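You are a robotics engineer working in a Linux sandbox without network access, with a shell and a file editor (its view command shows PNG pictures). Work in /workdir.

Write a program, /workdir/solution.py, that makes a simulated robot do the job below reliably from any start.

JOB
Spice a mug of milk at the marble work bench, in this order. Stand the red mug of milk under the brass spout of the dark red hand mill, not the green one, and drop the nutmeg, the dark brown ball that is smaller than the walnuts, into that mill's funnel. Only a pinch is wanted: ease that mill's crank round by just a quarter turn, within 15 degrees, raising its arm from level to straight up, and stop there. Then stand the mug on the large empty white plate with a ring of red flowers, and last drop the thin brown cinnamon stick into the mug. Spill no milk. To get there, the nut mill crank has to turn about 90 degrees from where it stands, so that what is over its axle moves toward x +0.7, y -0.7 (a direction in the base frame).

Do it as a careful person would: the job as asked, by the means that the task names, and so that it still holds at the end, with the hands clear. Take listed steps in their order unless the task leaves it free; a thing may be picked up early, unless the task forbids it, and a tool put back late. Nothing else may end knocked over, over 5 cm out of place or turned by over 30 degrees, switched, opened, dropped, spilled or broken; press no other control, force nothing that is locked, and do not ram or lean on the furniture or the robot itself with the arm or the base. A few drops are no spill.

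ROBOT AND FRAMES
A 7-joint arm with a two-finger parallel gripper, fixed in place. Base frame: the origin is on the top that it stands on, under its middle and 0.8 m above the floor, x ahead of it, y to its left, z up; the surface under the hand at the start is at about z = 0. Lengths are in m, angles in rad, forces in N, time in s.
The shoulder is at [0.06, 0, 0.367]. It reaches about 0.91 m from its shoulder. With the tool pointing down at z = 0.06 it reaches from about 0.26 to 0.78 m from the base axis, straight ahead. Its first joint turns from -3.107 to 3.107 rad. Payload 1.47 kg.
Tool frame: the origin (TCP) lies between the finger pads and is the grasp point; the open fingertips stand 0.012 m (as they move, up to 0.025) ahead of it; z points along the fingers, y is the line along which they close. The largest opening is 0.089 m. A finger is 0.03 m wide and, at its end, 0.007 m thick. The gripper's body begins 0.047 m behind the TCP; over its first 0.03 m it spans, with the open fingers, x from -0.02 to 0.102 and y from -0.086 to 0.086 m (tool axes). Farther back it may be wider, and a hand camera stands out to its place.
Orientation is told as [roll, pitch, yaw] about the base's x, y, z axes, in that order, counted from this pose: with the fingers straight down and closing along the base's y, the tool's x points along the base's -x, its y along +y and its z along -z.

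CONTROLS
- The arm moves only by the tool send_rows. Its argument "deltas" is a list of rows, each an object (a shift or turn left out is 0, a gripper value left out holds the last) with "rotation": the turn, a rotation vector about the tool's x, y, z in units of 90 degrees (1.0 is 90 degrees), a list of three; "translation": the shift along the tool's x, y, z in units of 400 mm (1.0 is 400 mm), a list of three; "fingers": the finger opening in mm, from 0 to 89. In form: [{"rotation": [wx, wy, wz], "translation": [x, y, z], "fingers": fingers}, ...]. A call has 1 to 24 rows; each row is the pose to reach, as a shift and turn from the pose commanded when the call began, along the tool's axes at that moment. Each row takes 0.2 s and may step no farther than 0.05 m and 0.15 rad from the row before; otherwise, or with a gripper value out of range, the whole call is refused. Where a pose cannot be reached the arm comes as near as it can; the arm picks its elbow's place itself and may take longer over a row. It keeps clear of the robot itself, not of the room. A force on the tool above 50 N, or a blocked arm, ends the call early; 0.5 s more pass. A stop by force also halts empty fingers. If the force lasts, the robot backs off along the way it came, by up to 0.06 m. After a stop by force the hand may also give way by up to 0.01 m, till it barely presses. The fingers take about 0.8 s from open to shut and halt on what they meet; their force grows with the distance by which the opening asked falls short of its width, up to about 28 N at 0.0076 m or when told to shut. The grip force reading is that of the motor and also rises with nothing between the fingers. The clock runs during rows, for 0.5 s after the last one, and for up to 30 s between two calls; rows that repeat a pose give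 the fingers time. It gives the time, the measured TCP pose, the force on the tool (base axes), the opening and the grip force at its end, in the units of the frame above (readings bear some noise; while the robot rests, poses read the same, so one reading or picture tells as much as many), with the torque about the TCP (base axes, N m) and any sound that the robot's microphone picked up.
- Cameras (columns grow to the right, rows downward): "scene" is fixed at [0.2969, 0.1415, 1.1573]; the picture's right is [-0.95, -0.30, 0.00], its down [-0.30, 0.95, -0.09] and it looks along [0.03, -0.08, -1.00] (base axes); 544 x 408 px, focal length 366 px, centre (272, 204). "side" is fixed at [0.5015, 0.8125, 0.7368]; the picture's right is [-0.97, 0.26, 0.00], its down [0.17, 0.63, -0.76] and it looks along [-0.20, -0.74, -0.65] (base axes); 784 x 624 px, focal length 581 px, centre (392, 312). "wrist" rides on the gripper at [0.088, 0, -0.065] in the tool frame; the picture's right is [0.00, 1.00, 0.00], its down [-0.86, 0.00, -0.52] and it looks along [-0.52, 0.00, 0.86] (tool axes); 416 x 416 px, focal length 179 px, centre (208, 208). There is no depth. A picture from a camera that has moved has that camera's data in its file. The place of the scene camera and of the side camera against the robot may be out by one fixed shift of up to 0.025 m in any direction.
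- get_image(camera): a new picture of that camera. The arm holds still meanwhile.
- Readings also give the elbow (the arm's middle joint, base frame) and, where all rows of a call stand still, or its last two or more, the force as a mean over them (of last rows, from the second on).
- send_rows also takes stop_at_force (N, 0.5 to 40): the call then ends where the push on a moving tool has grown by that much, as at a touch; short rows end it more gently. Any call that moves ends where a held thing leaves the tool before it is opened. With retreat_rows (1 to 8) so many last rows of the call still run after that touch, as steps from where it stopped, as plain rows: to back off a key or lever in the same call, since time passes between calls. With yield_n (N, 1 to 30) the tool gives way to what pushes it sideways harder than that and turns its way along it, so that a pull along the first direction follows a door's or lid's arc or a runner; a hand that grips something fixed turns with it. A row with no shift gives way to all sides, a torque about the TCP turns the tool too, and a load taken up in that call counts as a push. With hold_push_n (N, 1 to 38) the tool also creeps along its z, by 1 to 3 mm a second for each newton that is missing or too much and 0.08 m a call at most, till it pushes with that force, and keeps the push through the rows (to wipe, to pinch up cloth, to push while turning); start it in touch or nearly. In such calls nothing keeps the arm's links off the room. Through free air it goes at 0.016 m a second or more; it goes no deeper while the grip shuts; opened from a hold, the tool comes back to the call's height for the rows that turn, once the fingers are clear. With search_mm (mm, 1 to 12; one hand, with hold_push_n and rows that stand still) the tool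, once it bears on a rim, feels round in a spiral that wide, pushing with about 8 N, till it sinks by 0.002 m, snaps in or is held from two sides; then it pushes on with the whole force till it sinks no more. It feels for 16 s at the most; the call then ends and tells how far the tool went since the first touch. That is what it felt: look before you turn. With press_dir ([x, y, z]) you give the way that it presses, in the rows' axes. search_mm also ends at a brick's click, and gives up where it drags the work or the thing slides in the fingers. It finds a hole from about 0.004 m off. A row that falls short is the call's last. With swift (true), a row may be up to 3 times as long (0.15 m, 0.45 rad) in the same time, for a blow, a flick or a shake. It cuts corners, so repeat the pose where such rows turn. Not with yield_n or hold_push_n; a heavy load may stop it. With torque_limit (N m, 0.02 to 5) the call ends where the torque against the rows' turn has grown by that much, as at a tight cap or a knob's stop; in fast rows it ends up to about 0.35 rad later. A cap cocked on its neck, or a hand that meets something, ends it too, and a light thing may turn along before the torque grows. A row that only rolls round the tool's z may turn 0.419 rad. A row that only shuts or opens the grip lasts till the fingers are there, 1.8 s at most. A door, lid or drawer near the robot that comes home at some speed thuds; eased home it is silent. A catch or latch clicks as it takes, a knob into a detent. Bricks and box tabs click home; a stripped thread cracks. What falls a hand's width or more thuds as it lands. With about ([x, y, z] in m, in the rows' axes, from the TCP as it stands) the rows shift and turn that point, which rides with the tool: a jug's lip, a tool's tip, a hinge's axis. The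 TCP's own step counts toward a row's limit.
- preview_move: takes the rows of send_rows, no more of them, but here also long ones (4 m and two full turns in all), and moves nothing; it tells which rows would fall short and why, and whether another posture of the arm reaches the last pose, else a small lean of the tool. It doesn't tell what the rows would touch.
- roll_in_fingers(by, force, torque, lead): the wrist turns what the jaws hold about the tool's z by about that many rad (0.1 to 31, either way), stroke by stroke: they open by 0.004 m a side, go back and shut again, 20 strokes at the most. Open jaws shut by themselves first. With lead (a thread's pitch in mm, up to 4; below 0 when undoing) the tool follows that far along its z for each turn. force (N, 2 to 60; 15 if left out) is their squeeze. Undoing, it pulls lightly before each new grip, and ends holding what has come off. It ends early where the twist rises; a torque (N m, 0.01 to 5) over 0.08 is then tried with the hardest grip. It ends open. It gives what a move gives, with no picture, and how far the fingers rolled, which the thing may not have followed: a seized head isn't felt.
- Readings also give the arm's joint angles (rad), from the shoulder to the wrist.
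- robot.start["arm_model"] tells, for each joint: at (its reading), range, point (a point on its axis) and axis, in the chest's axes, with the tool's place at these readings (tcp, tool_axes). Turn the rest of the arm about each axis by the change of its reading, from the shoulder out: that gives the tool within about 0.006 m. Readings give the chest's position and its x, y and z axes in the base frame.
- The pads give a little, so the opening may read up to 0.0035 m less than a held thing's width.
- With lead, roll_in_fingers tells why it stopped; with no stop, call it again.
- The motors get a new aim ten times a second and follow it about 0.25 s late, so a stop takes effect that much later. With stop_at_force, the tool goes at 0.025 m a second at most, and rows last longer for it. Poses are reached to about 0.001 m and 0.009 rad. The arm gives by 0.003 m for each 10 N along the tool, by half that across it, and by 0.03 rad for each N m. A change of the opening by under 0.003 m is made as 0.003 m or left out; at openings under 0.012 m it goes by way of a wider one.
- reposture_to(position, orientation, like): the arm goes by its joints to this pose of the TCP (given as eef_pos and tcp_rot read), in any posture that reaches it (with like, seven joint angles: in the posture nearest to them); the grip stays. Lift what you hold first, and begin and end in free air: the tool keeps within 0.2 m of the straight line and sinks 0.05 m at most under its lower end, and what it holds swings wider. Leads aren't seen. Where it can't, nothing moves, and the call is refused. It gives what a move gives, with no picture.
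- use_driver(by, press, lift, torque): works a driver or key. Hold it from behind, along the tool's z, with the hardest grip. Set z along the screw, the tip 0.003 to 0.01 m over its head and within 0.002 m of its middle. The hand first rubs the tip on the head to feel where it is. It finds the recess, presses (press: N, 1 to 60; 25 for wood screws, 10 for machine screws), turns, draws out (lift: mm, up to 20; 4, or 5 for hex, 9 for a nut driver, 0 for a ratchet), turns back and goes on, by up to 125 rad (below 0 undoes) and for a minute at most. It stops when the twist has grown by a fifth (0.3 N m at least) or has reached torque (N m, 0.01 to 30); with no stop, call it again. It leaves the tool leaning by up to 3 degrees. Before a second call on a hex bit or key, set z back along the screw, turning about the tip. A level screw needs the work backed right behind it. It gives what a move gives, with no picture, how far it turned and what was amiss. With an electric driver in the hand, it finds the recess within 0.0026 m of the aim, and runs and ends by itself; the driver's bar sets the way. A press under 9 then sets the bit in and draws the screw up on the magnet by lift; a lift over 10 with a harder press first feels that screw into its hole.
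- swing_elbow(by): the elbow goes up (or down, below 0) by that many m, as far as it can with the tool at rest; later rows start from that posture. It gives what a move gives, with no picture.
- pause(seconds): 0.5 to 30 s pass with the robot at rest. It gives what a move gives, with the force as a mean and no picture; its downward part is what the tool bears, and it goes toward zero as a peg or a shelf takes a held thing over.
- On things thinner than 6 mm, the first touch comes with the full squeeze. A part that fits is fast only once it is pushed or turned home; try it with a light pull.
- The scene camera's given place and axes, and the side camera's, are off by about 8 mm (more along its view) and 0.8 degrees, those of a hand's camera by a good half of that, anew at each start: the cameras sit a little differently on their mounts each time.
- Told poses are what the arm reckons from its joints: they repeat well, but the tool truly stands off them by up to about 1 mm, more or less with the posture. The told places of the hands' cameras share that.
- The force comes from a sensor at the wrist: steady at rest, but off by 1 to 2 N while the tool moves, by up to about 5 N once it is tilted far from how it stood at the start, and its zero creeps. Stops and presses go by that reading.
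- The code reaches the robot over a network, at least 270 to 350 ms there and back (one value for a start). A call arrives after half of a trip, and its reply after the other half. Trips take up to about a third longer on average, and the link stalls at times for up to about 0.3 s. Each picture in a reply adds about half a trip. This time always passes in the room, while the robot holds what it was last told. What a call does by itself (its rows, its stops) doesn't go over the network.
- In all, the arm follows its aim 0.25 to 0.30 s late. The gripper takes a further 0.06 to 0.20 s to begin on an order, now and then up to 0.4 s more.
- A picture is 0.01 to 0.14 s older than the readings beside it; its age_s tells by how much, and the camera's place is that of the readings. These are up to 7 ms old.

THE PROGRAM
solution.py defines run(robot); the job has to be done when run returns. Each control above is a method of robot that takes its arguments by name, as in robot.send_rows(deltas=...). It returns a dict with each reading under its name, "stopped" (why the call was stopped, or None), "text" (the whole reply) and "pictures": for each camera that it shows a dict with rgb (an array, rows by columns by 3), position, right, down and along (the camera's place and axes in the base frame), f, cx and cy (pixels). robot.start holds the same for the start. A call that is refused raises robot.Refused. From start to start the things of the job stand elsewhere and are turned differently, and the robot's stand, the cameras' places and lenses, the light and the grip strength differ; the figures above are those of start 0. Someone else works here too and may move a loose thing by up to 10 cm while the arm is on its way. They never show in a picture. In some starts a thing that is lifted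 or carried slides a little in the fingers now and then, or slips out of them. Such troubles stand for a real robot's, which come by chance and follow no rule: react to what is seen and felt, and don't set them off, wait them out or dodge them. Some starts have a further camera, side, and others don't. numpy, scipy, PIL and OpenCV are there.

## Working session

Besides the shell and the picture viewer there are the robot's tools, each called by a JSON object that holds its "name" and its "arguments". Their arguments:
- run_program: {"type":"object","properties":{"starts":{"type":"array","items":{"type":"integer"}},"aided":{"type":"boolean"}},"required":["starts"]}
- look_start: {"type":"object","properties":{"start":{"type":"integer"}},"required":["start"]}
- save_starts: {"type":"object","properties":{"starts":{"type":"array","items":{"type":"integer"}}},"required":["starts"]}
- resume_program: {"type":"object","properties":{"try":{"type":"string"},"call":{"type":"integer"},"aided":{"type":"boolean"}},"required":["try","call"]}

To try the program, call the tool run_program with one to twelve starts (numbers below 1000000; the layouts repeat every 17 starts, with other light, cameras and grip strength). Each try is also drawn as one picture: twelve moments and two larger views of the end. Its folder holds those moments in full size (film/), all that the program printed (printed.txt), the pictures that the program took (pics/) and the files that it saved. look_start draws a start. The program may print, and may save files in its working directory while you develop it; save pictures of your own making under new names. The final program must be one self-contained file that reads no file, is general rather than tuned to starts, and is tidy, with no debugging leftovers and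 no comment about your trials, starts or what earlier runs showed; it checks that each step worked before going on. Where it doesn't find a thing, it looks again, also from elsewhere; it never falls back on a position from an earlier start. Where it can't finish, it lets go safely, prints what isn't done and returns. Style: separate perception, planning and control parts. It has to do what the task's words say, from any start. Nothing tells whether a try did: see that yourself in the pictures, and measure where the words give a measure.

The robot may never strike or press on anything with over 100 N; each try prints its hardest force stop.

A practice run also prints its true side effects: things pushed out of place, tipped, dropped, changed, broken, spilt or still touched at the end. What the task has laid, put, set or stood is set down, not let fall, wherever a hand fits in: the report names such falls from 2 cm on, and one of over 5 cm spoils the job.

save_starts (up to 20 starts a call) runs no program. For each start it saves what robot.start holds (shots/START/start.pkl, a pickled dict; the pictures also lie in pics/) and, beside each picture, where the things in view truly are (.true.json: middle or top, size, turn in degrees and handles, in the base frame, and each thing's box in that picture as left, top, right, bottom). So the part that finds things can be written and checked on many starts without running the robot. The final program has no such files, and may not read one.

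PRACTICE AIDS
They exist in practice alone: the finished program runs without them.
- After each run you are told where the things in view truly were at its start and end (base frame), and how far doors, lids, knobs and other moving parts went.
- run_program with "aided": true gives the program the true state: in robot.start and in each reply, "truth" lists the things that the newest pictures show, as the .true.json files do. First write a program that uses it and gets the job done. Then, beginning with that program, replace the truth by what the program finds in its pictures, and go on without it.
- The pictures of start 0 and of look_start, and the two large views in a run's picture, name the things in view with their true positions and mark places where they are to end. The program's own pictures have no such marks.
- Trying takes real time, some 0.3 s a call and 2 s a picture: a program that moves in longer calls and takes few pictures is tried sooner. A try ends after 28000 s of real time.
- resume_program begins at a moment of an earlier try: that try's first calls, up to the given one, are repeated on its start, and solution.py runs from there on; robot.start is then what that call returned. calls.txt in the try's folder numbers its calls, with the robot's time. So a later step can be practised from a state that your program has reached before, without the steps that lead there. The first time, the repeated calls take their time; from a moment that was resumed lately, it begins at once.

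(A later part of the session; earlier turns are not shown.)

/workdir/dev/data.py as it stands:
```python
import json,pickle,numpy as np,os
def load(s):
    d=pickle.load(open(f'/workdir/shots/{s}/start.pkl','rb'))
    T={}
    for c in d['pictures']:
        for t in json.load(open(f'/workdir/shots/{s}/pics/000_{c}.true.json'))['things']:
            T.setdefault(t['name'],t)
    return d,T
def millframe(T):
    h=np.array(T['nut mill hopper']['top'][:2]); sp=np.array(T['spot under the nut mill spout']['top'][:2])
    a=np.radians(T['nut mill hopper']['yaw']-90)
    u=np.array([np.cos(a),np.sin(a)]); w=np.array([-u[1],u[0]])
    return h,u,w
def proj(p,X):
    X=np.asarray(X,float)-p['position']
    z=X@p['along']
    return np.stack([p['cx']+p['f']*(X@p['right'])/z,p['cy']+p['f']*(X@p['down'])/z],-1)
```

View /workdir/v/map.png

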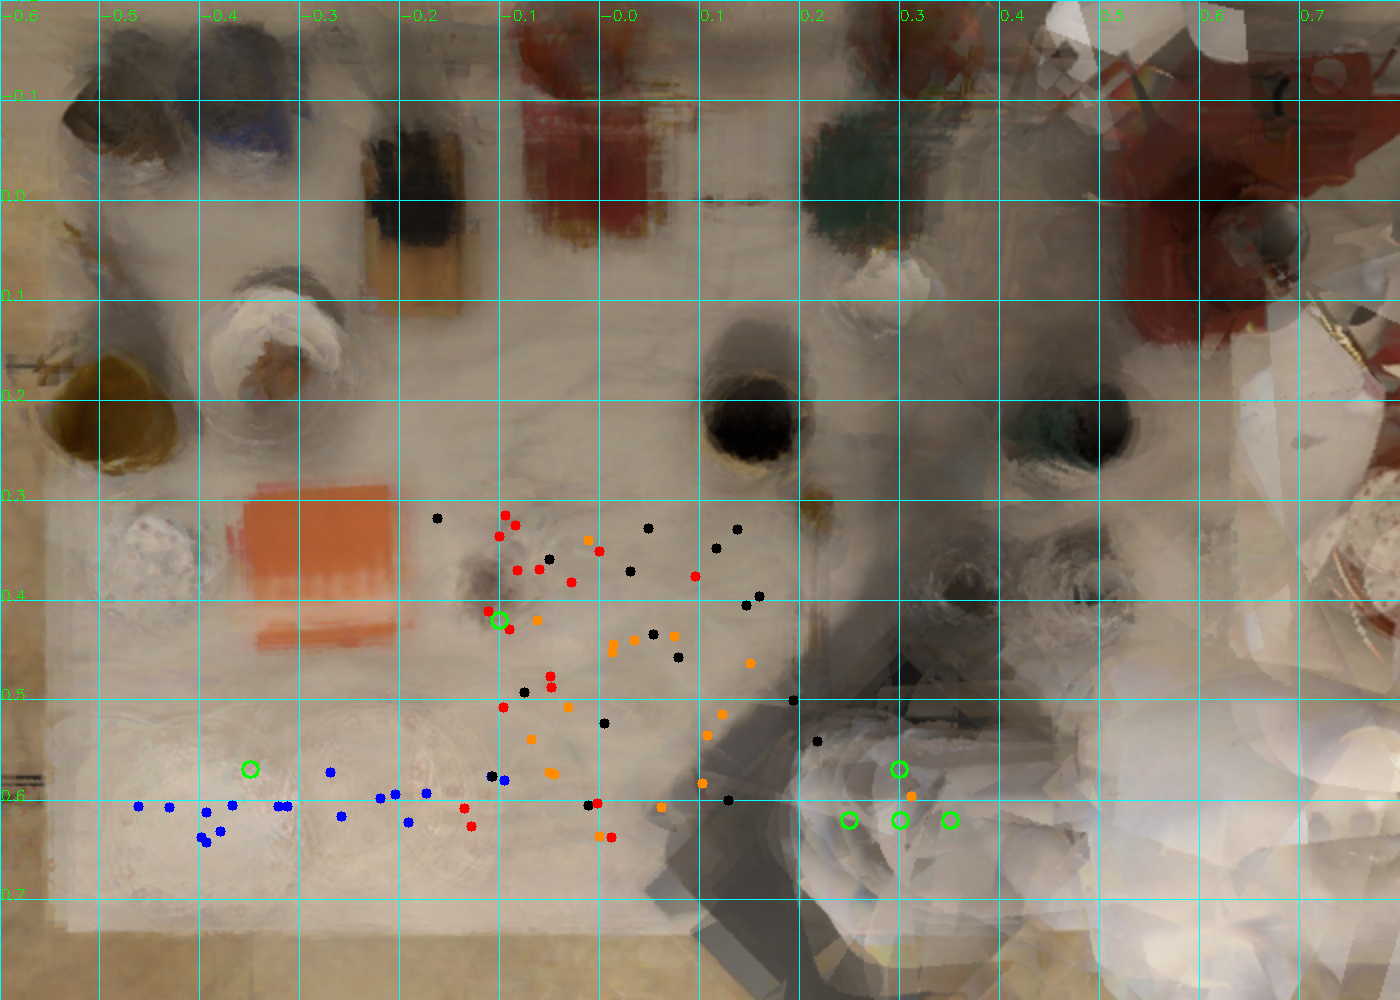

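```bash
cd /workdir; cat > dev/lib.py <<'E'
import numpy as np, pickle
from scipy.spatial.transform import Rotation as Rot
R0=np.diag([-1.,1,-1])
def rpy2R(r): return Rot.from_euler('xyz',r).as_matrix()@R0
def R2rpy(R): return Rot.from_matrix(R@R0).as_euler('xyz')
def toolR(yaw,tilt=0.0):
    return Rot.from_euler('z',yaw).as_matrix()@Rot.from_euler('y',-tilt).as_matrix()@R0
class Arm:
    def __init__(s,robot):
        s.r=robot; s.last=robot.start; s.sync(); s.n=0; s.log=[]
    def sync(s):
        s.p=np.array(s.last['eef_pos']); s.R=rpy2R(s.last['tcp_rot'])
    def rows(s,poses,f=None):
        out=[]
        for p,R in poses:
            d={'translation':(s.R.T@(p-s.p)/0.4).tolist(),'rotation':(Rot.from_matrix(s.R.T@R).as_rotvec()/(np.pi/2)).tolist()}
            if f is not None: d['fingers']=f
            out.append(d)
        return out
    def path(s,poses,f=None,**k):
        for i in range(0,len(poses),24):
            c=poses[i:i+24]
            s.last=s.r.send_rows(deltas=s.rows(c,f),**k)
            if s.last['stopped']:
                print('STOP',s.last['stopped']); s.sync(); return False
            s.p,s.R=c[-1]
        return True
    def line(s,p,R=None,step=0.04,rs=0.13):
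        p=np.array(p,float); R=s.R if R is None else R
        rv=Rot.from_matrix(s.R.T@R).as_rotvec()
        n=int(max(1,np.ceil(np.linalg.norm(p-s.p)/step),np.ceil(np.linalg.norm(rv)/rs)))
        return [(s.p+(p-s.p)*i/n,s.R@Rot.from_rotvec(rv*i/n).as_matrix()) for i in range(1,n+1)]
    def go(s,p,R=None,f=None,step=0.04,rs=0.13,**k):
        return s.path(s.line(p,R,step,rs),f,**k)
    def grip(s,f): return s.path([(s.p,s.R)],f)
    def show(s,tag=''):
        l=s.last
        print(tag,'t',l['t'],'p',l['eef_pos'],'err',np.round(np.array(l['eef_pos'])-s.p,4),'rot',l['tcp_rot'],'F',l['ft_force'],'M',l['moment'],'w',l['width'],l['grasp_force'],'q',l['joint angles'])
    def pic(s,cam='wrist',name=None):
        r=s.r.get_image(camera=cam); s.last={**s.last,**r}
        pickle.dump(r,open((name or 'p%02d'%s.n)+'.pkl','wb')); s.n+=1
        return r
E
cat > solution.py <<'E'
import sys,os,time
sys.path.insert(0,'/workdir/dev')
def run(robot):
    print(os.getcwd(), [a for a in dir(robot) if not a.startswith('_')])
    from lib import Arm,toolR,R2rpy,np
    a=Arm(robot)
    T={t['name']:t for t in robot.start['truth']}
    t0=time.time()
    a.go([0.40,0.0,0.40],toolR(0)); print(a.last['text'], list(a.last), list(a.last['pictures']),time.time()-t0)
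    t0=time.time(); r=a.pic(); print(r['text'],list(r),time.time()-t0)
    m=np.array(T['enamel mug']['centre'])
    a.go([m[0],m[1],0.16]); a.show(); a.pic()
    a.go([m[0]-0.05,m[1],0.12],toolR(0,0.6)); a.show(); a.pic()
    print(robot.preview_move(deltas=a.rows(a.line([0.2,0,0.05],toolR(0)))))
    a.go([0.40,0.0,0.35],toolR(0))
    t0=time.time()
    a.last=robot.reposture_to(position=[0.5,-0.08,0.2],orientation=R2rpy(toolR(-np.pi/4,0.7)).tolist()); a.sync(); print(a.last['text'],time.time()-t0)
    a.pic(); a.pic('side'); a.pic('scene')
    a.go([0.55,-0.13,0.36],toolR(-np.pi/4,0.0)); a.show(); a.pic()
    a.go([0.64,-0.21,0.32],toolR(-np.pi/4,0.0)); a.show(); a.pic()
    a.go([0.4,0.0,0.35],toolR(0))
    a.go([0.36,0.31,0.15],toolR(0.6)); a.show(); a.pic()
    a.go([0.27,0.22,0.08],toolR(0.6)); a.show(); a.pic()
    a.go([0.3,0.1,0.2],toolR(0.0))
    a.go([0.28,0.0,0.08],toolR(0.0)); a.show(); a.pic()
    a.go([0.3,0.0,0.3],toolR(0.0))
E
```

```text
(no output)
```

{"name": "run_program", "arguments": {"starts": [0], "aided": true}}

```text
start 0: the program ran to its end; ended at 37 s after 25 calls; force stops 0; side effects: none; picture: runs/002_start0/film.png
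truly, at the start (base frame, m): enamel mug middle [0.447, 0.094, 0.038], turned 28.0 degrees; spot under the nut mill spout top [0.576, -0.152, 0.0], turned -135.0 degrees; nutmeg middle [0.231, 0.21, 0.009], turned -155.0 degrees; nut mill hopper top [0.651, -0.226, 0.23], turned -135.0 degrees; nut mill crank middle [0.527, -0.261, 0.19], turned to -0.0 degrees (shut 0.0, open 360.0); dessert plate middle [0.354, 0.316, 0.011], turned -169.0 degrees; cinnamon stick middle [0.217, -0.005, 0.005], turned 2.0 degrees; coffee mill crank middle [0.381, -0.496, 0.263], turned to 90.0 degrees (shut 0.0, open 360.0)
truly, at the end (base frame, m): enamel mug middle [0.447, 0.094, 0.038], turned 28.0 degrees; spot under the nut mill spout top [0.576, -0.152, 0.0], turned -135.0 degrees; nutmeg middle [0.231, 0.21, 0.009], turned -155.0 degrees; nut mill hopper top [0.651, -0.226, 0.23], turned -135.0 degrees; nut mill crank middle [0.527, -0.261, 0.19], turned to -0.0 degrees (shut 0.0, open 360.0); dessert plate middle [0.354, 0.316, 0.011], turned -169.0 degrees; cinnamon stick middle [0.217, -0.005, 0.005], turned 2.0 degrees; garlic clove middle [0.255, 0.099, 0.011], turned -135.0 degrees; soup spoon middle [0.233, -0.106, 0.003], turned -45.0 degrees; coffee bean tin middle [0.375, -0.163, 0.043], turned -135.0 degrees; coffee cup middle [0.114, -0.195, 0.033], turned -179.0 degrees; coffee saucer middle [0.124, -0.194, 0.008], turned -133.0 degrees
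truly, parts that move: nut mill crank turns from 0 (shut) to 360 (open) degrees: -0 at the start, -0 to -0 on the way, -0 at the end; coffee mill crank turns from 0 (shut) to 360 (open) degrees: 90 at the start, 90 to 90 on the way, 90 at the end; nutcracker lever turns from -75 (shut) to 11 (open) degrees: -75 at the start, -75 to -75 on the way, -75 at the end
.008, 'own_corners': [[0.574, 0.341, 0.001], [0.467, 0.22, 0.001], [0.47, 0.214, 0.002], [0.574, 0.337, 0.003]], 'lies_open': 0.56}, {'name': 'coffee bean tin', 'centre': [0.375, -0.163, 0.043], 'size': [0.09, 0.09, 0.085], 'yaw': -135.0, 'tilt': 0, 'foot_top_z': [0.0, 0.085]}, {'name': 'soup spoon', 'centre': [0.233, -0.106, 0.003], 'size': [0.185, 0.039, 0.006], 'yaw': -45.0, 'tilt': 0, 'foot_top_z': [0.0, 0.007]}, {'name': 'walnut', 'centre': [0.723, 0.101, 0.025], 'size': [0.038, 0.033, 0.031], 'yaw': -104.0, 'tilt': 0, 'foot_top_z': [0.009, 0.04]}, {'name': 'walnut', 'centre': [0.733, 0.139, 0.025], 'size': [0.038, 0.033, 0.031], 'yaw': -50.0, 'tilt': 0, 'foot_top_z': [0.009, 0.04]}, {'name': 'nut bowl', 'centre': [0.739, 0.117, 0.021], 'size': [0.15, 0.143, 0.042], 'yaw': -135.0, 'tilt': 0, 'foot_top_z': [0.0, 0.042]}, {'name': 'walnut', 'centre': [0.761, 0.111, 0.025], 'size': [0.038, 0.033, 0.031], 'yaw': -11.0, 'tilt': 0, 'foot_top_z': [0.009, 0.04]}, {'name': 'rock salt lump', 'centre': [0.682, 0.329, 0.012], 'size': [0.017, 0.015, 0.012], 'yaw': -135.0, 'tilt': 0, 'foot_top_z': [0.006, 0.018]}], 'pictures': {}}
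t: 15.7
eef_pos: [0.5, -0.0798, 0.2002]
tcp_rot: [-0.007, -0.7, -0.783]
ft_force: [0.7, 2.1, -0.1]
moment: [-0.25, 0.08, -0.2]
width: 0.0888
grasp_force: 0.0
joint angles: [0.45, 0.298, -0.164, 2.424, 1.665, -0.564, 2.44]
elbow: [0.186, 0.051, 0.6321]
chest position: [0.0, 0.0001, 0.367]
chest axes: [[1.0, 0.0, 0.0], [0.0, 1.0, 0.0], [0.0, 0.0, 1.0]] 4.881959915161133
 t 19.1 p [0.5495, -0.13, 0.3596] err [-0.0005  0.     -0.0004] rot [0.004, -0.004, -0.784] F [0.4, -0.1, 0.4] M [0.03, 0.05, 0.0] w 0.0888 0.1 q [-0.452, 0.757, 0.463, 0.911, 2.829, -1.524, 0.693]
 t 20.8 p [0.5688, -0.1483, 0.3507] err [-0.0712  0.0617  0.0307] rot [0.005, -0.002, -0.786] F [-0.1, -0.3, -0.1] M [0.04, -0.01, 0.0] w 0.0888 0.2 q [-0.391, 0.967, 0.457, 0.559, 2.772, -1.656, 0.63]
 t 27.4 p [0.2914, 0.3728, 0.1787] err [-0.0686  0.0628  0.0287] rot [-0.007, -0.003, 0.6] F [0.3, 0.1, 0.5] M [0.0, 0.01, 0.0] w 0.0888 0.0 q [0.384, 0.771, 0.967, 1.761, 2.393, -1.023, 1.04]
 t 29.4 p [0.2014, 0.2827, 0.1087] err [-0.0686  0.0627  0.0287] rot [-0.005, -0.005, 0.6] F [0.0, -0.4, 0.4] M [0.06, 0.01, 0.0] w 0.0888 0.0 q [0.408, 0.531, 0.913, 2.33, 2.358, -0.616, 1.33]
 t 34.1 p [0.2127, 0.0719, 0.1202] err [-0.0673  0.0719  0.0402] rot [-0.004, -0.007, -0.004] F [-0.2, 0.1, 0.3] M [-0.02, -0.03, 0.0] w 0.0888 0.0 q [-1.506, 0.019, 1.983, 2.789, 3.074, -0.356, 0.543]
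```

```bash
cd /workdir/runs/002_start0; ls . pics | head -70 | tr '\n' ' '; cat calls.txt | cut -c1-200 | head -30; cut -c1-700 printed.txt | head -60
```

```text
.: calls.txt film film.png p00.pkl p01.pkl p02.pkl p03.pkl p04.pkl p05.pkl p06.pkl p07.pkl p08.pkl p09.pkl p10.pkl pics printed.txt solution.py  pics: 000_scene.json 000_scene.png 000_side.json 000_side.png 000_wrist.json 000_wrist.png 002_wrist.json 002_wrist.png 005_wrist.json 005_wrist.png 007_wrist.json 007_wrist.png 012_wrist.json 012_wrist.png 013_side.json 013_side.png 014_scene.json 014_scene.png 016_wrist.json 016_wrist.png 018_wrist.json 018_wrist.png 022_wrist.json 022_wrist.png 025_wrist.json 025_wrist.png 028_wrist.json 028_wrist.png 1 2.8 s send_rows
2 3.1 s get_image
3 5.5 s send_rows
4 5.8 s get_image
5 8.3 s send_rows
6 8.6 s get_image
7 9.1 s preview_move
8 12.2 s send_rows
9 15.7 s reposture_to
10 15.9 s get_image
11 16.4 s get_image
12 16.8 s get_image
13 19.1 s send_rows
14 19.4 s get_image
15 20.8 s send_rows
16 21.1 s get_image
17 24.1 s send_rows
18 27.4 s send_rows
19 27.7 s get_image
20 29.4 s send_rows
21 29.8 s get_image
22 31.9 s send_rows
23 34.1 s send_rows
24 34.4 s get_image
25 36.7 s send_rows
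/workdir/runs/002_start0 ['Refused', 'start']
t: 2.8
eef_pos: [0.399, 0.0002, 0.3995]
tcp_rot: [0.002, 0.0, -0.002]
ft_force: [0.1, -0.2, 0.3]
moment: [0.03, 0.02, 0.0]
width: 0.0888
grasp_force: 0.0
joint angles: [-0.457, -0.518, 0.363, 2.281, 0.182, 1.353, 2.965]
elbow: [-0.024, 0.0621, 0.6461]
joints allow a turn about the tool's z of: [1.222, -6.283]
chest position: [0.0, 0.0001, 0.367]
chest axes: [[1.0, 0.0001, 0.0], [-0.0001, 1.0, 0.0], [0.0, 0.0, 1.0]] ['stopped', 'text', 't', 'eef_pos', 'tcp_rot', 'ft_force', 'moment', 'width', 'grasp_force', 'joint angles', 'elbow', "joints allow a turn about the tool's z of", 'chest position', 'chest axes', 'truth', 'pictures'] [] 3.709186315536499
taken ['stopped', 'text', 'taken', 'truth', 'pictures'] 1.072803258895874
 t 5.5 p [0.4464, 0.0939, 0.1597] err [-0.0006 -0.0001 -0.0003] rot [0.002, 0.004, -0.003] F [0.3, -0.2, 0.2] M [0.03, 0.04, 0.0] w 0.0888 0.0 q [-1.574, -0.314, 1.848, 2.48, 0.522, 0.644, 2.998]
 t 8.3 p [0.3965, 0.0938, 0.1199] err [-0.0005 -0.0002 -0.0001] rot [0.0, -0.603, 0.003] F [0.2, 0.4, 0.2] M [-0.05, 0.04, -0.04] w 0.0888 0.2 q [-1.108, -0.733, 1.894, 2.737, 2.494, 0.309, 1.672]
{'stopped': None, 'text': "would fall short: row 5, 6 (row 5: the arm would meet the robot's body; short by 0.04 m and 0.105 rad; no clear posture reaches the last pose from here; it does with the tool turned by [0.0, 0.524, 0.0] rad about the base axes)", 'would fall short': "row 5, 6 (row 5: the arm would meet the robot's body; short by 0.04 m and 0.105 rad; no clear posture reaches the last pose from here; it does with the tool turned by [0.0, 0.524, 0.0] rad about the base axes)", 'truth': [{'name': 'enamel mug', 'centre': [0.447, 0.094, 0.038], 'size': [0.11, 0.08, 0.075], 'yaw': 28.0, 'tilt': 0, 'foot_top_z': [0.0, 0.075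]}, {'name': 'spot under the nut mill spout', 'top': [0.576, -0.15
t: 15.7
eef_pos: [0.5, -0.0798, 0.2002]
tcp_rot: [-0.007, -0.7, -0.783]
ft_force: [0.7, 2.1, -0.1]
moment: [-0.25, 0.08, -0.2]
width: 0.0888
grasp_force: 0.0
joint angles: [0.45, 0.298, -0.164, 2.424, 1.665, -0.564, 2.44]
elbow: [0.186, 0.051, 0.6321]
chest position: [0.0, 0.0001, 0.367]
chest axes: [[1.0, 0.0, 0.0], [0.0, 1.0, 0.0], [0.0, 0.0, 1.0]] 4.881959915161133
 t 19.1 p [0.5495, -0.13, 0.3596] err [-0.0005  0.     -0.0004] rot [0.004, -0.004, -0.784] F [0.4, -0.1, 0.4] M [0.03, 0.05, 0.0] w 0.0888 0.1 q [-0.452, 0.757, 0.463, 0.911, 2.829, -1.524, 0.693]
 t 20.8 p [0.5688, -0.1483, 0.3507] err [-0.0712  0.0617  0.0307] rot [0.005, -0.002, -0.786] F [-0.1, -0.3, -0.1] M [0.04, -0.01, 0.0] w 0.0888 0.2 q [-0.391, 0.967, 0.457, 0.559, 2.772, -1.656, 0.63]
 t 27.4 p [0.2914, 0.3728, 0.1787] err [-0.0686  0.0628  0.0287] rot [-0.007, -0.003, 0.6] F [0.3, 0.1, 0.5] M [0.0, 0.01, 0.0] w 0.0888 0.0 q [0.384, 0.771, 0.967, 1.761, 2.393, -1.023, 1.04]
 t 29.4 p [0.2014, 0.2827, 0.1087] err [-0.0686  0.0627  0.0287] rot [-0.005, -0.005, 0.6] F [0.0, -0.4, 0.4] M [0.06, 0.01, 0.0] w 0.0888 0.0 q [0.408, 0.531, 0.913, 2.33, 2.358, -0.616, 1.33]
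 t 34.1 p [0.2127, 0.0719, 0.1202] err [-0.0673  0.0719  0.0402] rot [-0.004, -0.007, -0.004] F [-0.2, 0.1, 0.3] M [-0.02, -0.03, 0.0] w 0.0888 0.0 q [-1.506, 0.019, 1.983, 2.789, 3.074, -0.356, 0.543]
```

```bash
cd /workdir; cat > dev/mont.py <<'E'
import sys,cv2,numpy as np
def mont(files,out,cols=3,size=None):
    ims=[cv2.imread(f) if isinstance(f,str) else f for f in files]
    if size: ims=[cv2.resize(i,(size,int(size*i.shape[0]/i.shape[1])),interpolation=cv2.INTER_CUBIC if size>i.shape[1] else cv2.INTER_AREA) for i in ims]
    H=max(i.shape[0] for i in ims); W=max(i.shape[1] for i in ims)
    cols=min(cols,len(ims)); rows=-(-len(ims)//cols)
    M=np.zeros((H*rows,W*cols,3),np.uint8)
    for k,i in enumerate(ims): M[k//cols*H:k//cols*H+i.shape[0],k%cols*W:k%cols*W+i.shape[1]]=i
    cv2.imwrite(out,M)
if __name__=='__main__':
    mont(sys.argv[4:],sys.argv[1],int(sys.argv[2]),int(sys.argv[3]))
E
cd runs/002_start0/pics; python3 ../../../dev/mont.py /workdir/v/m.png 3 624 002_wrist.png 005_wrist.png 007_wrist.png 012_wrist.png 016_wrist.png 022_wrist.png
cd ..; python3 -c "
import pickle
seen={}
for i in range(11):
    r=pickle.load(open('p%02d.pkl'%i,'rb'))
    for t in r['truth']: seen.setdefault(t['name'],t)
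import numpy as np
h=np.array([0.651,-0.2263]);u=np.array([-1,1])/2**.5;w=np.array([-1,-1])/2**.5
for n,t in seen.items():
    c=np.array(t.get('centre',t.get('top')))
    print(n,np.round([(c[:2]-h)@u,(c[:2]-h)@w,c[2]],3),t.get('size'),t.get('foot_top_z'))
print(r['taken'])
"
```

```text
enamel mug [ 0.371 -0.082  0.038] [0.11, 0.08, 0.075] [0.0, 0.075]
spot under the nut mill spout [0.106 0.    0.   ] [0.1, 0.1] None
nutmeg [ 0.605 -0.012  0.009] [0.024, 0.018, 0.018] [-0.003, 0.02]
nut mill hopper [ 0.   -0.    0.23] [0.05, 0.05] None
nut mill crank [0.063 0.112 0.19 ] None None
dessert plate [ 0.593 -0.173  0.011] [0.19, 0.181, 0.022] [0.0, 0.022]
cinnamon stick [0.463 0.15  0.005] [0.07, 0.011, 0.011] [-0.003, 0.013]
coffee bean tin [0.24  0.15  0.043] [0.09, 0.09, 0.085] [0.0, 0.085]
nutcracker lever [ 0.02  -0.17   0.235] None None
garlic clove [0.51  0.05  0.011] [0.018, 0.018, 0.022] [0.0, 0.022]
soup spoon [0.381 0.211 0.003] [0.185, 0.039, 0.006] [0.0, 0.007]
bench cloth [ 0.374 -0.269  0.001] None None
walnut [ 0.181 -0.282  0.025] [0.038, 0.033, 0.031] [0.009, 0.04]
nut bowl [ 0.181 -0.305  0.021] [0.15, 0.143, 0.042] [0.0, 0.042]
rock salt lump [ 0.371 -0.415  0.012] [0.017, 0.015, 0.012] [0.006, 0.018]
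grounds cup [0.106 0.281 0.018] [0.09, 0.086, 0.037] [0.0, 0.037]
coffee mill crank [0.    0.382 0.263] None None
salt saucer [ 0.371 -0.43   0.008] [0.104, 0.104, 0.017] [0.0, 0.017]
coffee cup [0.402 0.358 0.033] [0.078, 0.058, 0.054] [0.006, 0.06]
coffee saucer [0.395 0.35  0.008] [0.104, 0.104, 0.017] [0.0, 0.017]
```

View /workdir/v/m.png

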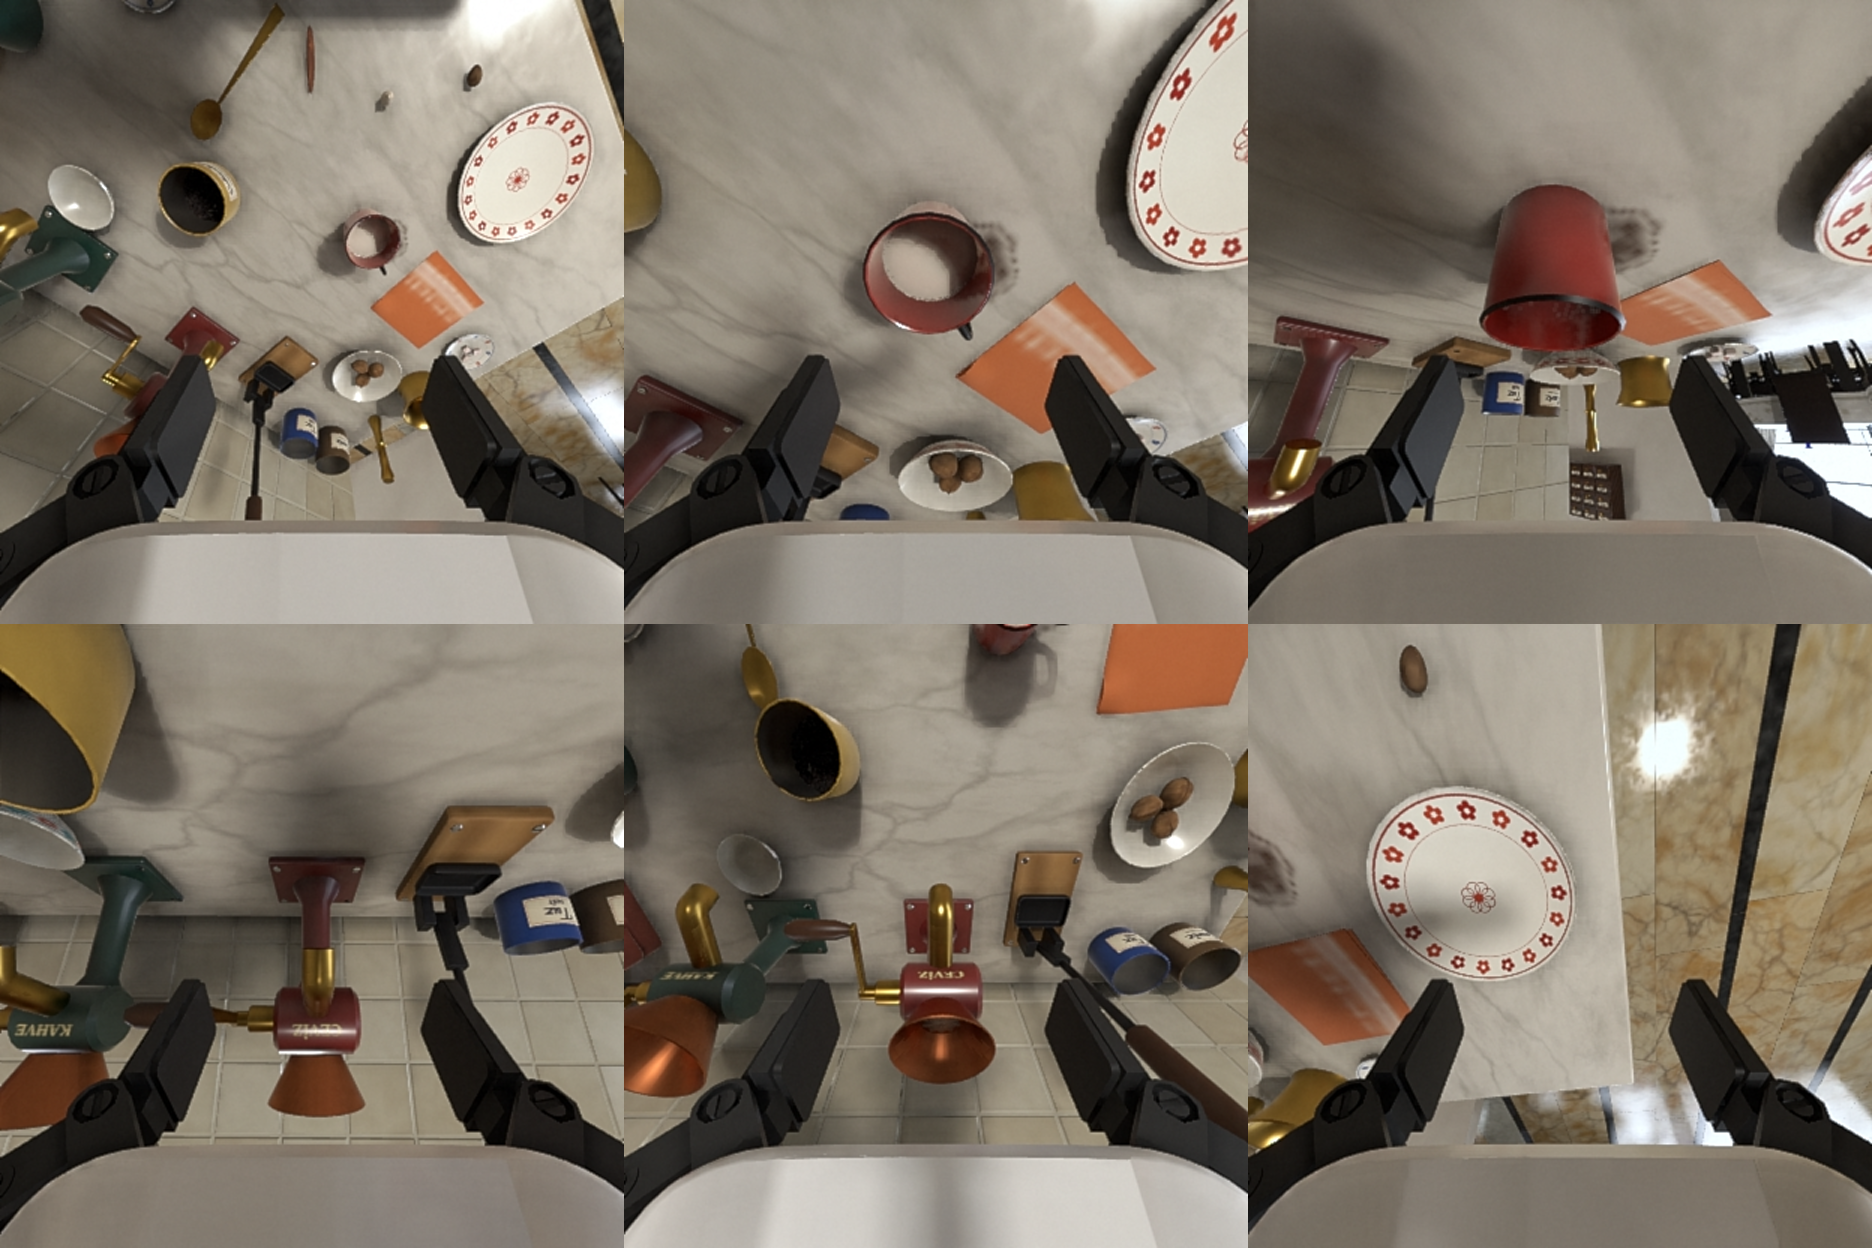

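```bash
cd /workdir; cat > dev/kin.py <<'E'
import numpy as np
from scipy.spatial.transform import Rotation as Rot
class Kin:
    def __init__(s,start):
        m=start['arm_model']; s.at=np.array(m['at']); s.pt=np.array(m['point'])+np.array(start['chest position']); s.ax=np.array(m['axis']); s.ax/=np.linalg.norm(s.ax,axis=1)[:,None]
        s.T=np.eye(4); s.T[:3,:3]=np.array(m['tool_axes']).T; s.T[:3,3]=np.array(m['tcp'])+start['chest position']; s.rng=np.array(m['range'])
    def frames(s,q):
        M=np.eye(4); out=[]
        for i in range(7):
            A=np.eye(4); A[:3,:3]=Rot.from_rotvec(s.ax[i]*(q[i]-s.at[i])).as_matrix(); A[:3,3]=s.pt[i]-A[:3,:3]@s.pt[i]
            M=M@A; out.append(M)
        return out
    def fk(s,q): return s.frames(q)[-1]@s.T
E
cat > /tmp/a.py <<'E'
import sys; sys.path.insert(0,'/workdir/dev')
from data import *; from kin import *; from lib import *; from mont import mont
import cv2
np.set_printoptions(precision=4,suppress=True)
for s in (0,2,10):
    d,T=load(s); k=Kin(d); F=k.frames(np.zeros(7))
    print(np.array([(F[i]@np.r_[k.pt[i],1])[:3] for i in range(7)])); print(np.array([F[i][:3,:3]@k.ax[i] for i in range(7)])); print(k.fk(np.zeros(7)))
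    print(k.fk(d['joint angles'])[:3,3],d['eef_pos'])
ims=[]
def crop(p,c,r,pts,Z=5):
    q=proj(p,c); x0,y0=int(q[0]-r),int(q[1]-r)
    im=cv2.warpAffine(p['rgb'][...,::-1],np.array([[Z,0,-Z*x0+(Z-1)/2],[0,Z,-Z*y0+(Z-1)/2]]),(2*r*Z,2*r*Z),flags=cv2.INTER_CUBIC)
    for X,col in pts:
        a=((proj(p,X)-[x0,y0])*Z).astype(np.int32); cv2.polylines(im,[a],False,col,1)
    return cv2.resize(im,(620,620),interpolation=cv2.INTER_AREA)
r=pickle.load(open('runs/002_start0/p04.pkl','rb'))
L=[(load(s)[0],) for s in (12,1,6,15,5)]
for d, in L:
    p=d['pictures']['side']; e=np.array(d['eef_pos']); R=rpy2R(d['tcp_rot'])
    t=lambda a:np.array(a)@R.T+e
    pts=[(t([[0,0,0],[0,0,-0.15]]),(0,255,0)),(t([[0,-.044,0],[0,.044,0]]),(0,255,0)),(t([[0,0,-.065],[.088,0,-.065]]),(0,0,255))]
    ims.append(crop(p,t([0.02,0,-0.06]),130,pts))
p=r['pictures']['side']; e=np.array([0.5,-0.0798,0.2002]); R=rpy2R([-0.007,-0.7,-0.783])
pts=[(t([[0,0,0],[0,0,-0.15]]),(0,255,0)),(t([[0,-.044,0],[0,.044,0]]),(0,255,0)),(t([[0,0,-.065],[.088,0,-.065]]),(0,0,255))]
ims.append(crop(p,t([0.02,0,-0.1]),150,pts))
mont(ims,'v/m.png',3)
E
python3 /tmp/a.py
```

```text
[[ 0.06    0.0001  0.367 ]
 [ 0.06    0.0001  0.367 ]
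 [ 0.06    0.0001  0.66  ]
 [ 0.1125  0.      0.66  ]
 [ 0.0349  0.0001  1.0025]
 [ 0.0349  0.0001  1.0025]
 [-0.0411  0.0001  1.0995]]
[[ 0.      0.      1.    ]
 [-0.0001  1.     -0.    ]
 [ 0.      0.      1.    ]
 [ 0.      1.      0.    ]
 [-0.0001 -0.0001  1.    ]
 [ 0.0001  1.      0.    ]
 [-0.     -0.      1.    ]]
[[-1.     -0.     -0.     -0.0411]
 [ 0.     -1.     -0.     -0.    ]
 [-0.     -0.      1.      1.2493]
 [ 0.      0.      0.      1.    ]]
[ 0.3434 -0.31    0.4874] [0.3435, -0.3103, 0.4866]
[[ 0.0599  0.      0.367 ]
 [ 0.0599  0.      0.367 ]
 [ 0.0599 -0.      0.66  ]
 [ 0.1125 -0.      0.66  ]
 [ 0.035  -0.0001  1.0026]
 [ 0.035  -0.0001  1.0026]
 [-0.0409 -0.0001  1.0996]]
[[ 0.      0.      1.    ]
 [-0.      1.      0.    ]
 [-0.     -0.      1.    ]
 [ 0.      1.      0.0001]
 [ 0.0001 -0.0001  1.    ]
 [-0.      1.      0.0002]
 [ 0.0001 -0.0002  1.    ]]
[[-1.      0.      0.0001 -0.0409]
 [-0.     -1.     -0.0002 -0.0001]
 [ 0.0001 -0.0002  1.      1.2494]
 [ 0.      0.      0.      1.    ]]
[ 0.3076 -0.0903  0.5056] [0.3076, -0.0905, 0.5057]
[[ 0.0599 -0.0001  0.3671]
 [ 0.0599 -0.0001  0.3671]
 [ 0.0599 -0.0001  0.6601]
 [ 0.1124 -0.0001  0.6601]
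 [ 0.0349 -0.0001  1.0025]
 [ 0.0349 -0.0001  1.0025]
 [-0.0411 -0.0002  1.0996]]
[[ 0.      0.      1.    ]
 [ 0.      1.     -0.    ]
 [-0.0001 -0.      1.    ]
 [ 0.0001  1.      0.0001]
 [-0.     -0.0001  1.    ]
 [-0.      1.      0.    ]
 [-0.     -0.      1.    ]]
[[-1.      0.     -0.     -0.0411]
 [-0.     -1.     -0.     -0.0001]
 [-0.     -0.      1.      1.2494]
 [ 0.      0.      0.      1.    ]]
[ 0.3894 -0.0405  0.5741] [0.3895, -0.0398, 0.574]
```

View /workdir/v/m.png

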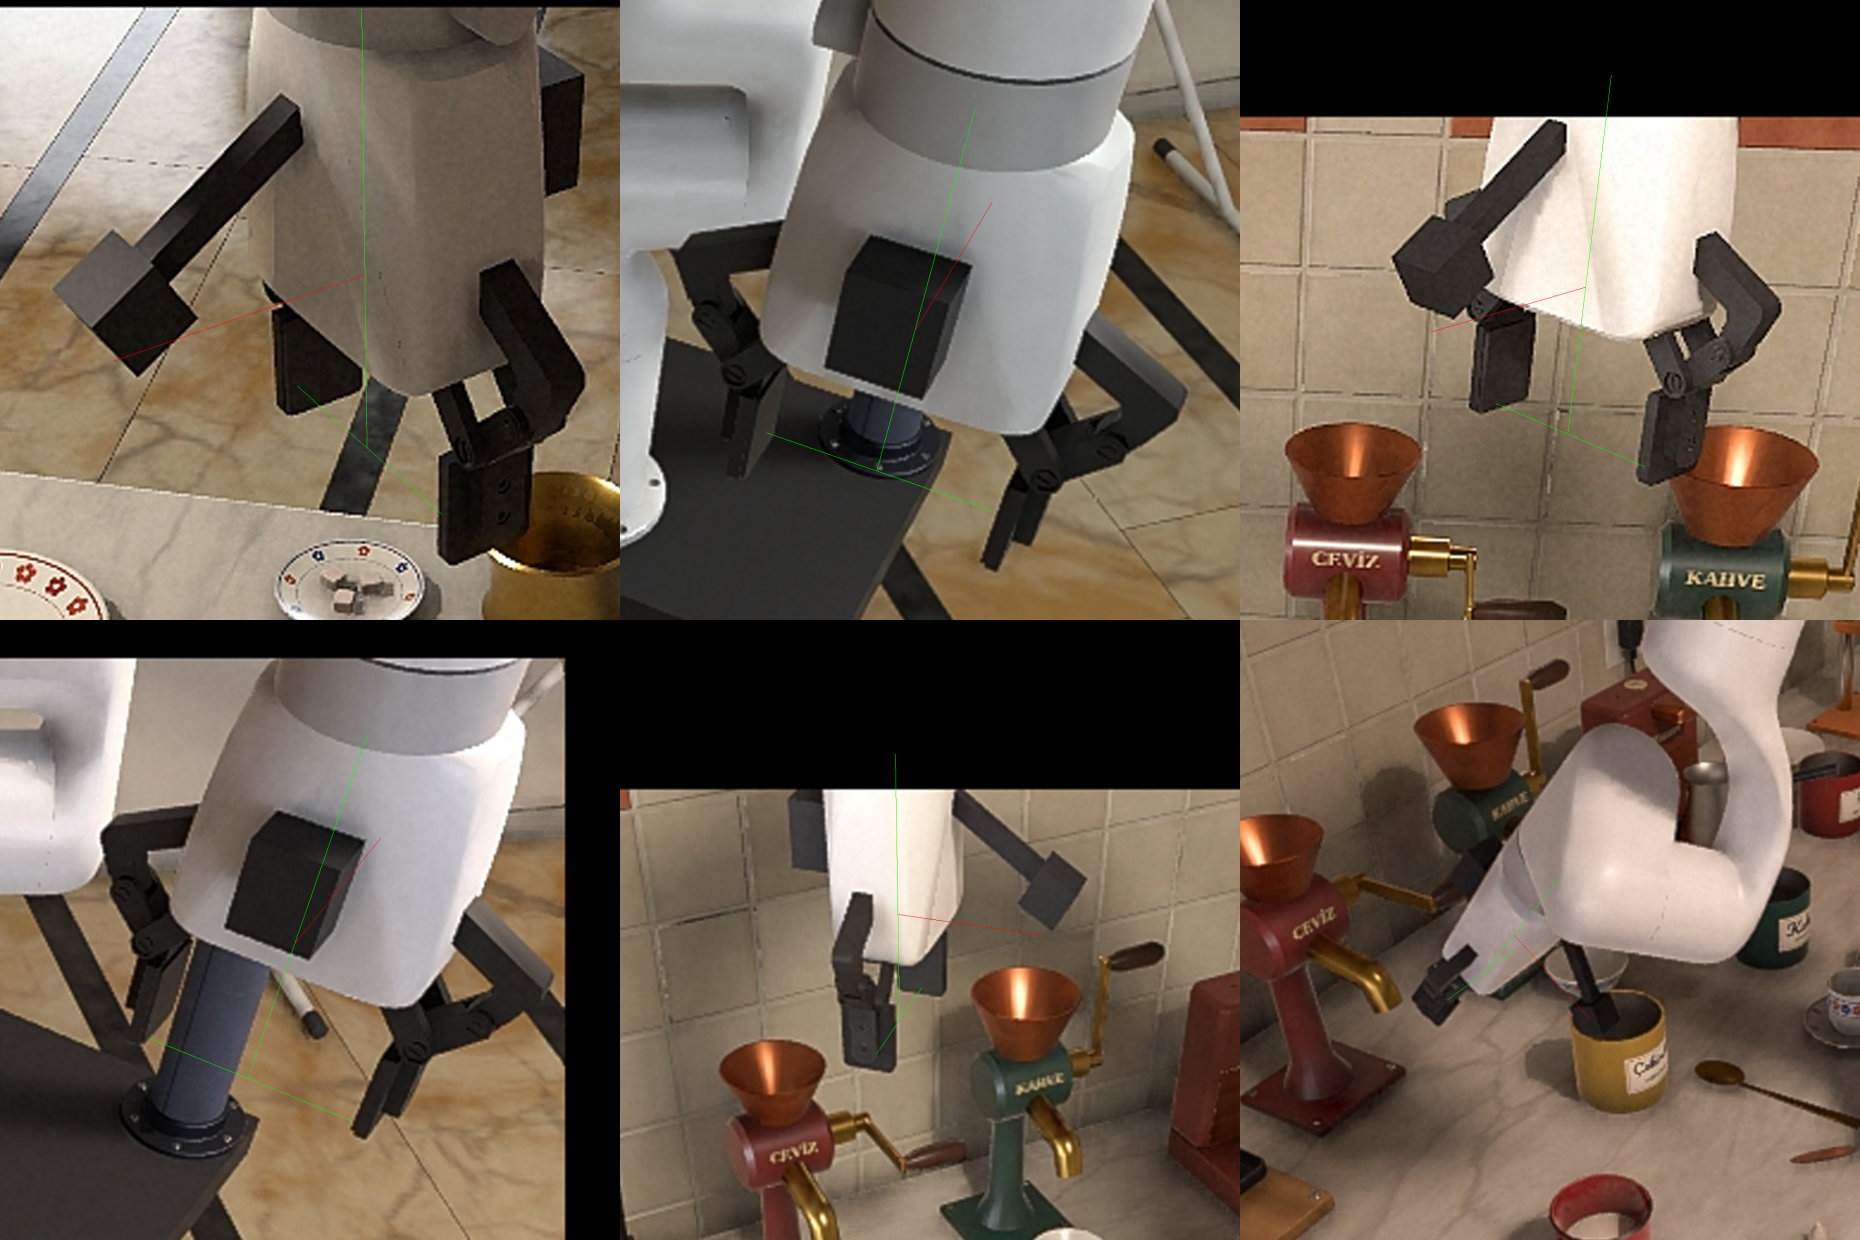

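```bash
cd /workdir; cat > /tmp/a.py <<'E'
import sys; sys.path.insert(0,'/workdir/dev')
from data import *; from kin import *; from lib import *; from mont import mont
import cv2,warnings; warnings.simplefilter('ignore')
res=0.001
def grid(m,a0,a1,b0,b1,res,st=0.05):
    px=lambda a,b:(int((b-b0)/res),int((a-a0)/res))
    for a in np.arange(np.ceil(a0/st)*st,a1,st): cv2.line(m,px(a,b0),px(a,b1),(255,255,0),1); cv2.putText(m,'%.2f'%a,px(a,b0),0,0.4,(0,255,0))
    for b in np.arange(np.ceil(b0/st)*st,b1,st): cv2.line(m,px(a0,b),px(a1,b),(255,255,0),1); cv2.putText(m,'%.2f'%b,(px(a0,b)[0],12),0,0.4,(0,255,0))
    return m
U,W=np.meshgrid(np.arange(-0.3,0.3,res),np.arange(-0.3,0.3,res),indexing='ij')
acc=[]
for s in range(17):
    d,T=load(s)
    for c in('scene','side'):
        p=d['pictures'][c]; q=proj(p,np.dstack([U,W,0*U+0.1])).astype(np.float32)
        acc.append(cv2.remap(p['rgb'].astype(np.float32),q[...,0],q[...,1],cv2.INTER_LINEAR,borderValue=(np.nan,)*3))
m=(255*(np.nan_to_num(np.nanmedian(acc,0))/255)**0.6).astype(np.uint8)[...,::-1].copy()
ims=[grid(m,-0.3,0.3,-0.3,0.3,res)]
# mill: front plane (u=0) and side plane (w=0)
def plane(p,o,A,B,a0,a1,b0,b1,res):
    a,b=np.meshgrid(np.arange(a0,a1,res),np.arange(b0,b1,res),indexing='ij')
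    q=proj(p,o+a[...,None]*A+b[...,None]*B).astype(np.float32)
    return grid(cv2.remap(p['rgb'],q[...,0],q[...,1],cv2.INTER_CUBIC)[...,::-1].copy(),a0,a1,b0,b1,res,0.02)
d,T=load(0); h,u,w=millframe(T); h=np.r_[h,0];u=np.r_[u,0];w=np.r_[w,0]; Z=np.array([0,0,1.])
r=pickle.load(open('runs/002_start0/p03.pkl','rb'))
ims.append(plane(r['pictures']['wrist'],h,-Z,w,-0.29,0.01,-0.12,0.18,0.0005))
d,T=load(3); h,u,w=millframe(T); h=np.r_[h,0];u=np.r_[u,0];w=np.r_[w,0]
ims.append(plane(d['pictures']['side'],h,-Z,u,-0.29,0.01,-0.12,0.18,0.0005))
mont(ims,'v/m.png',3)
E
python3 /tmp/a.py
```

```text
(no output)
```

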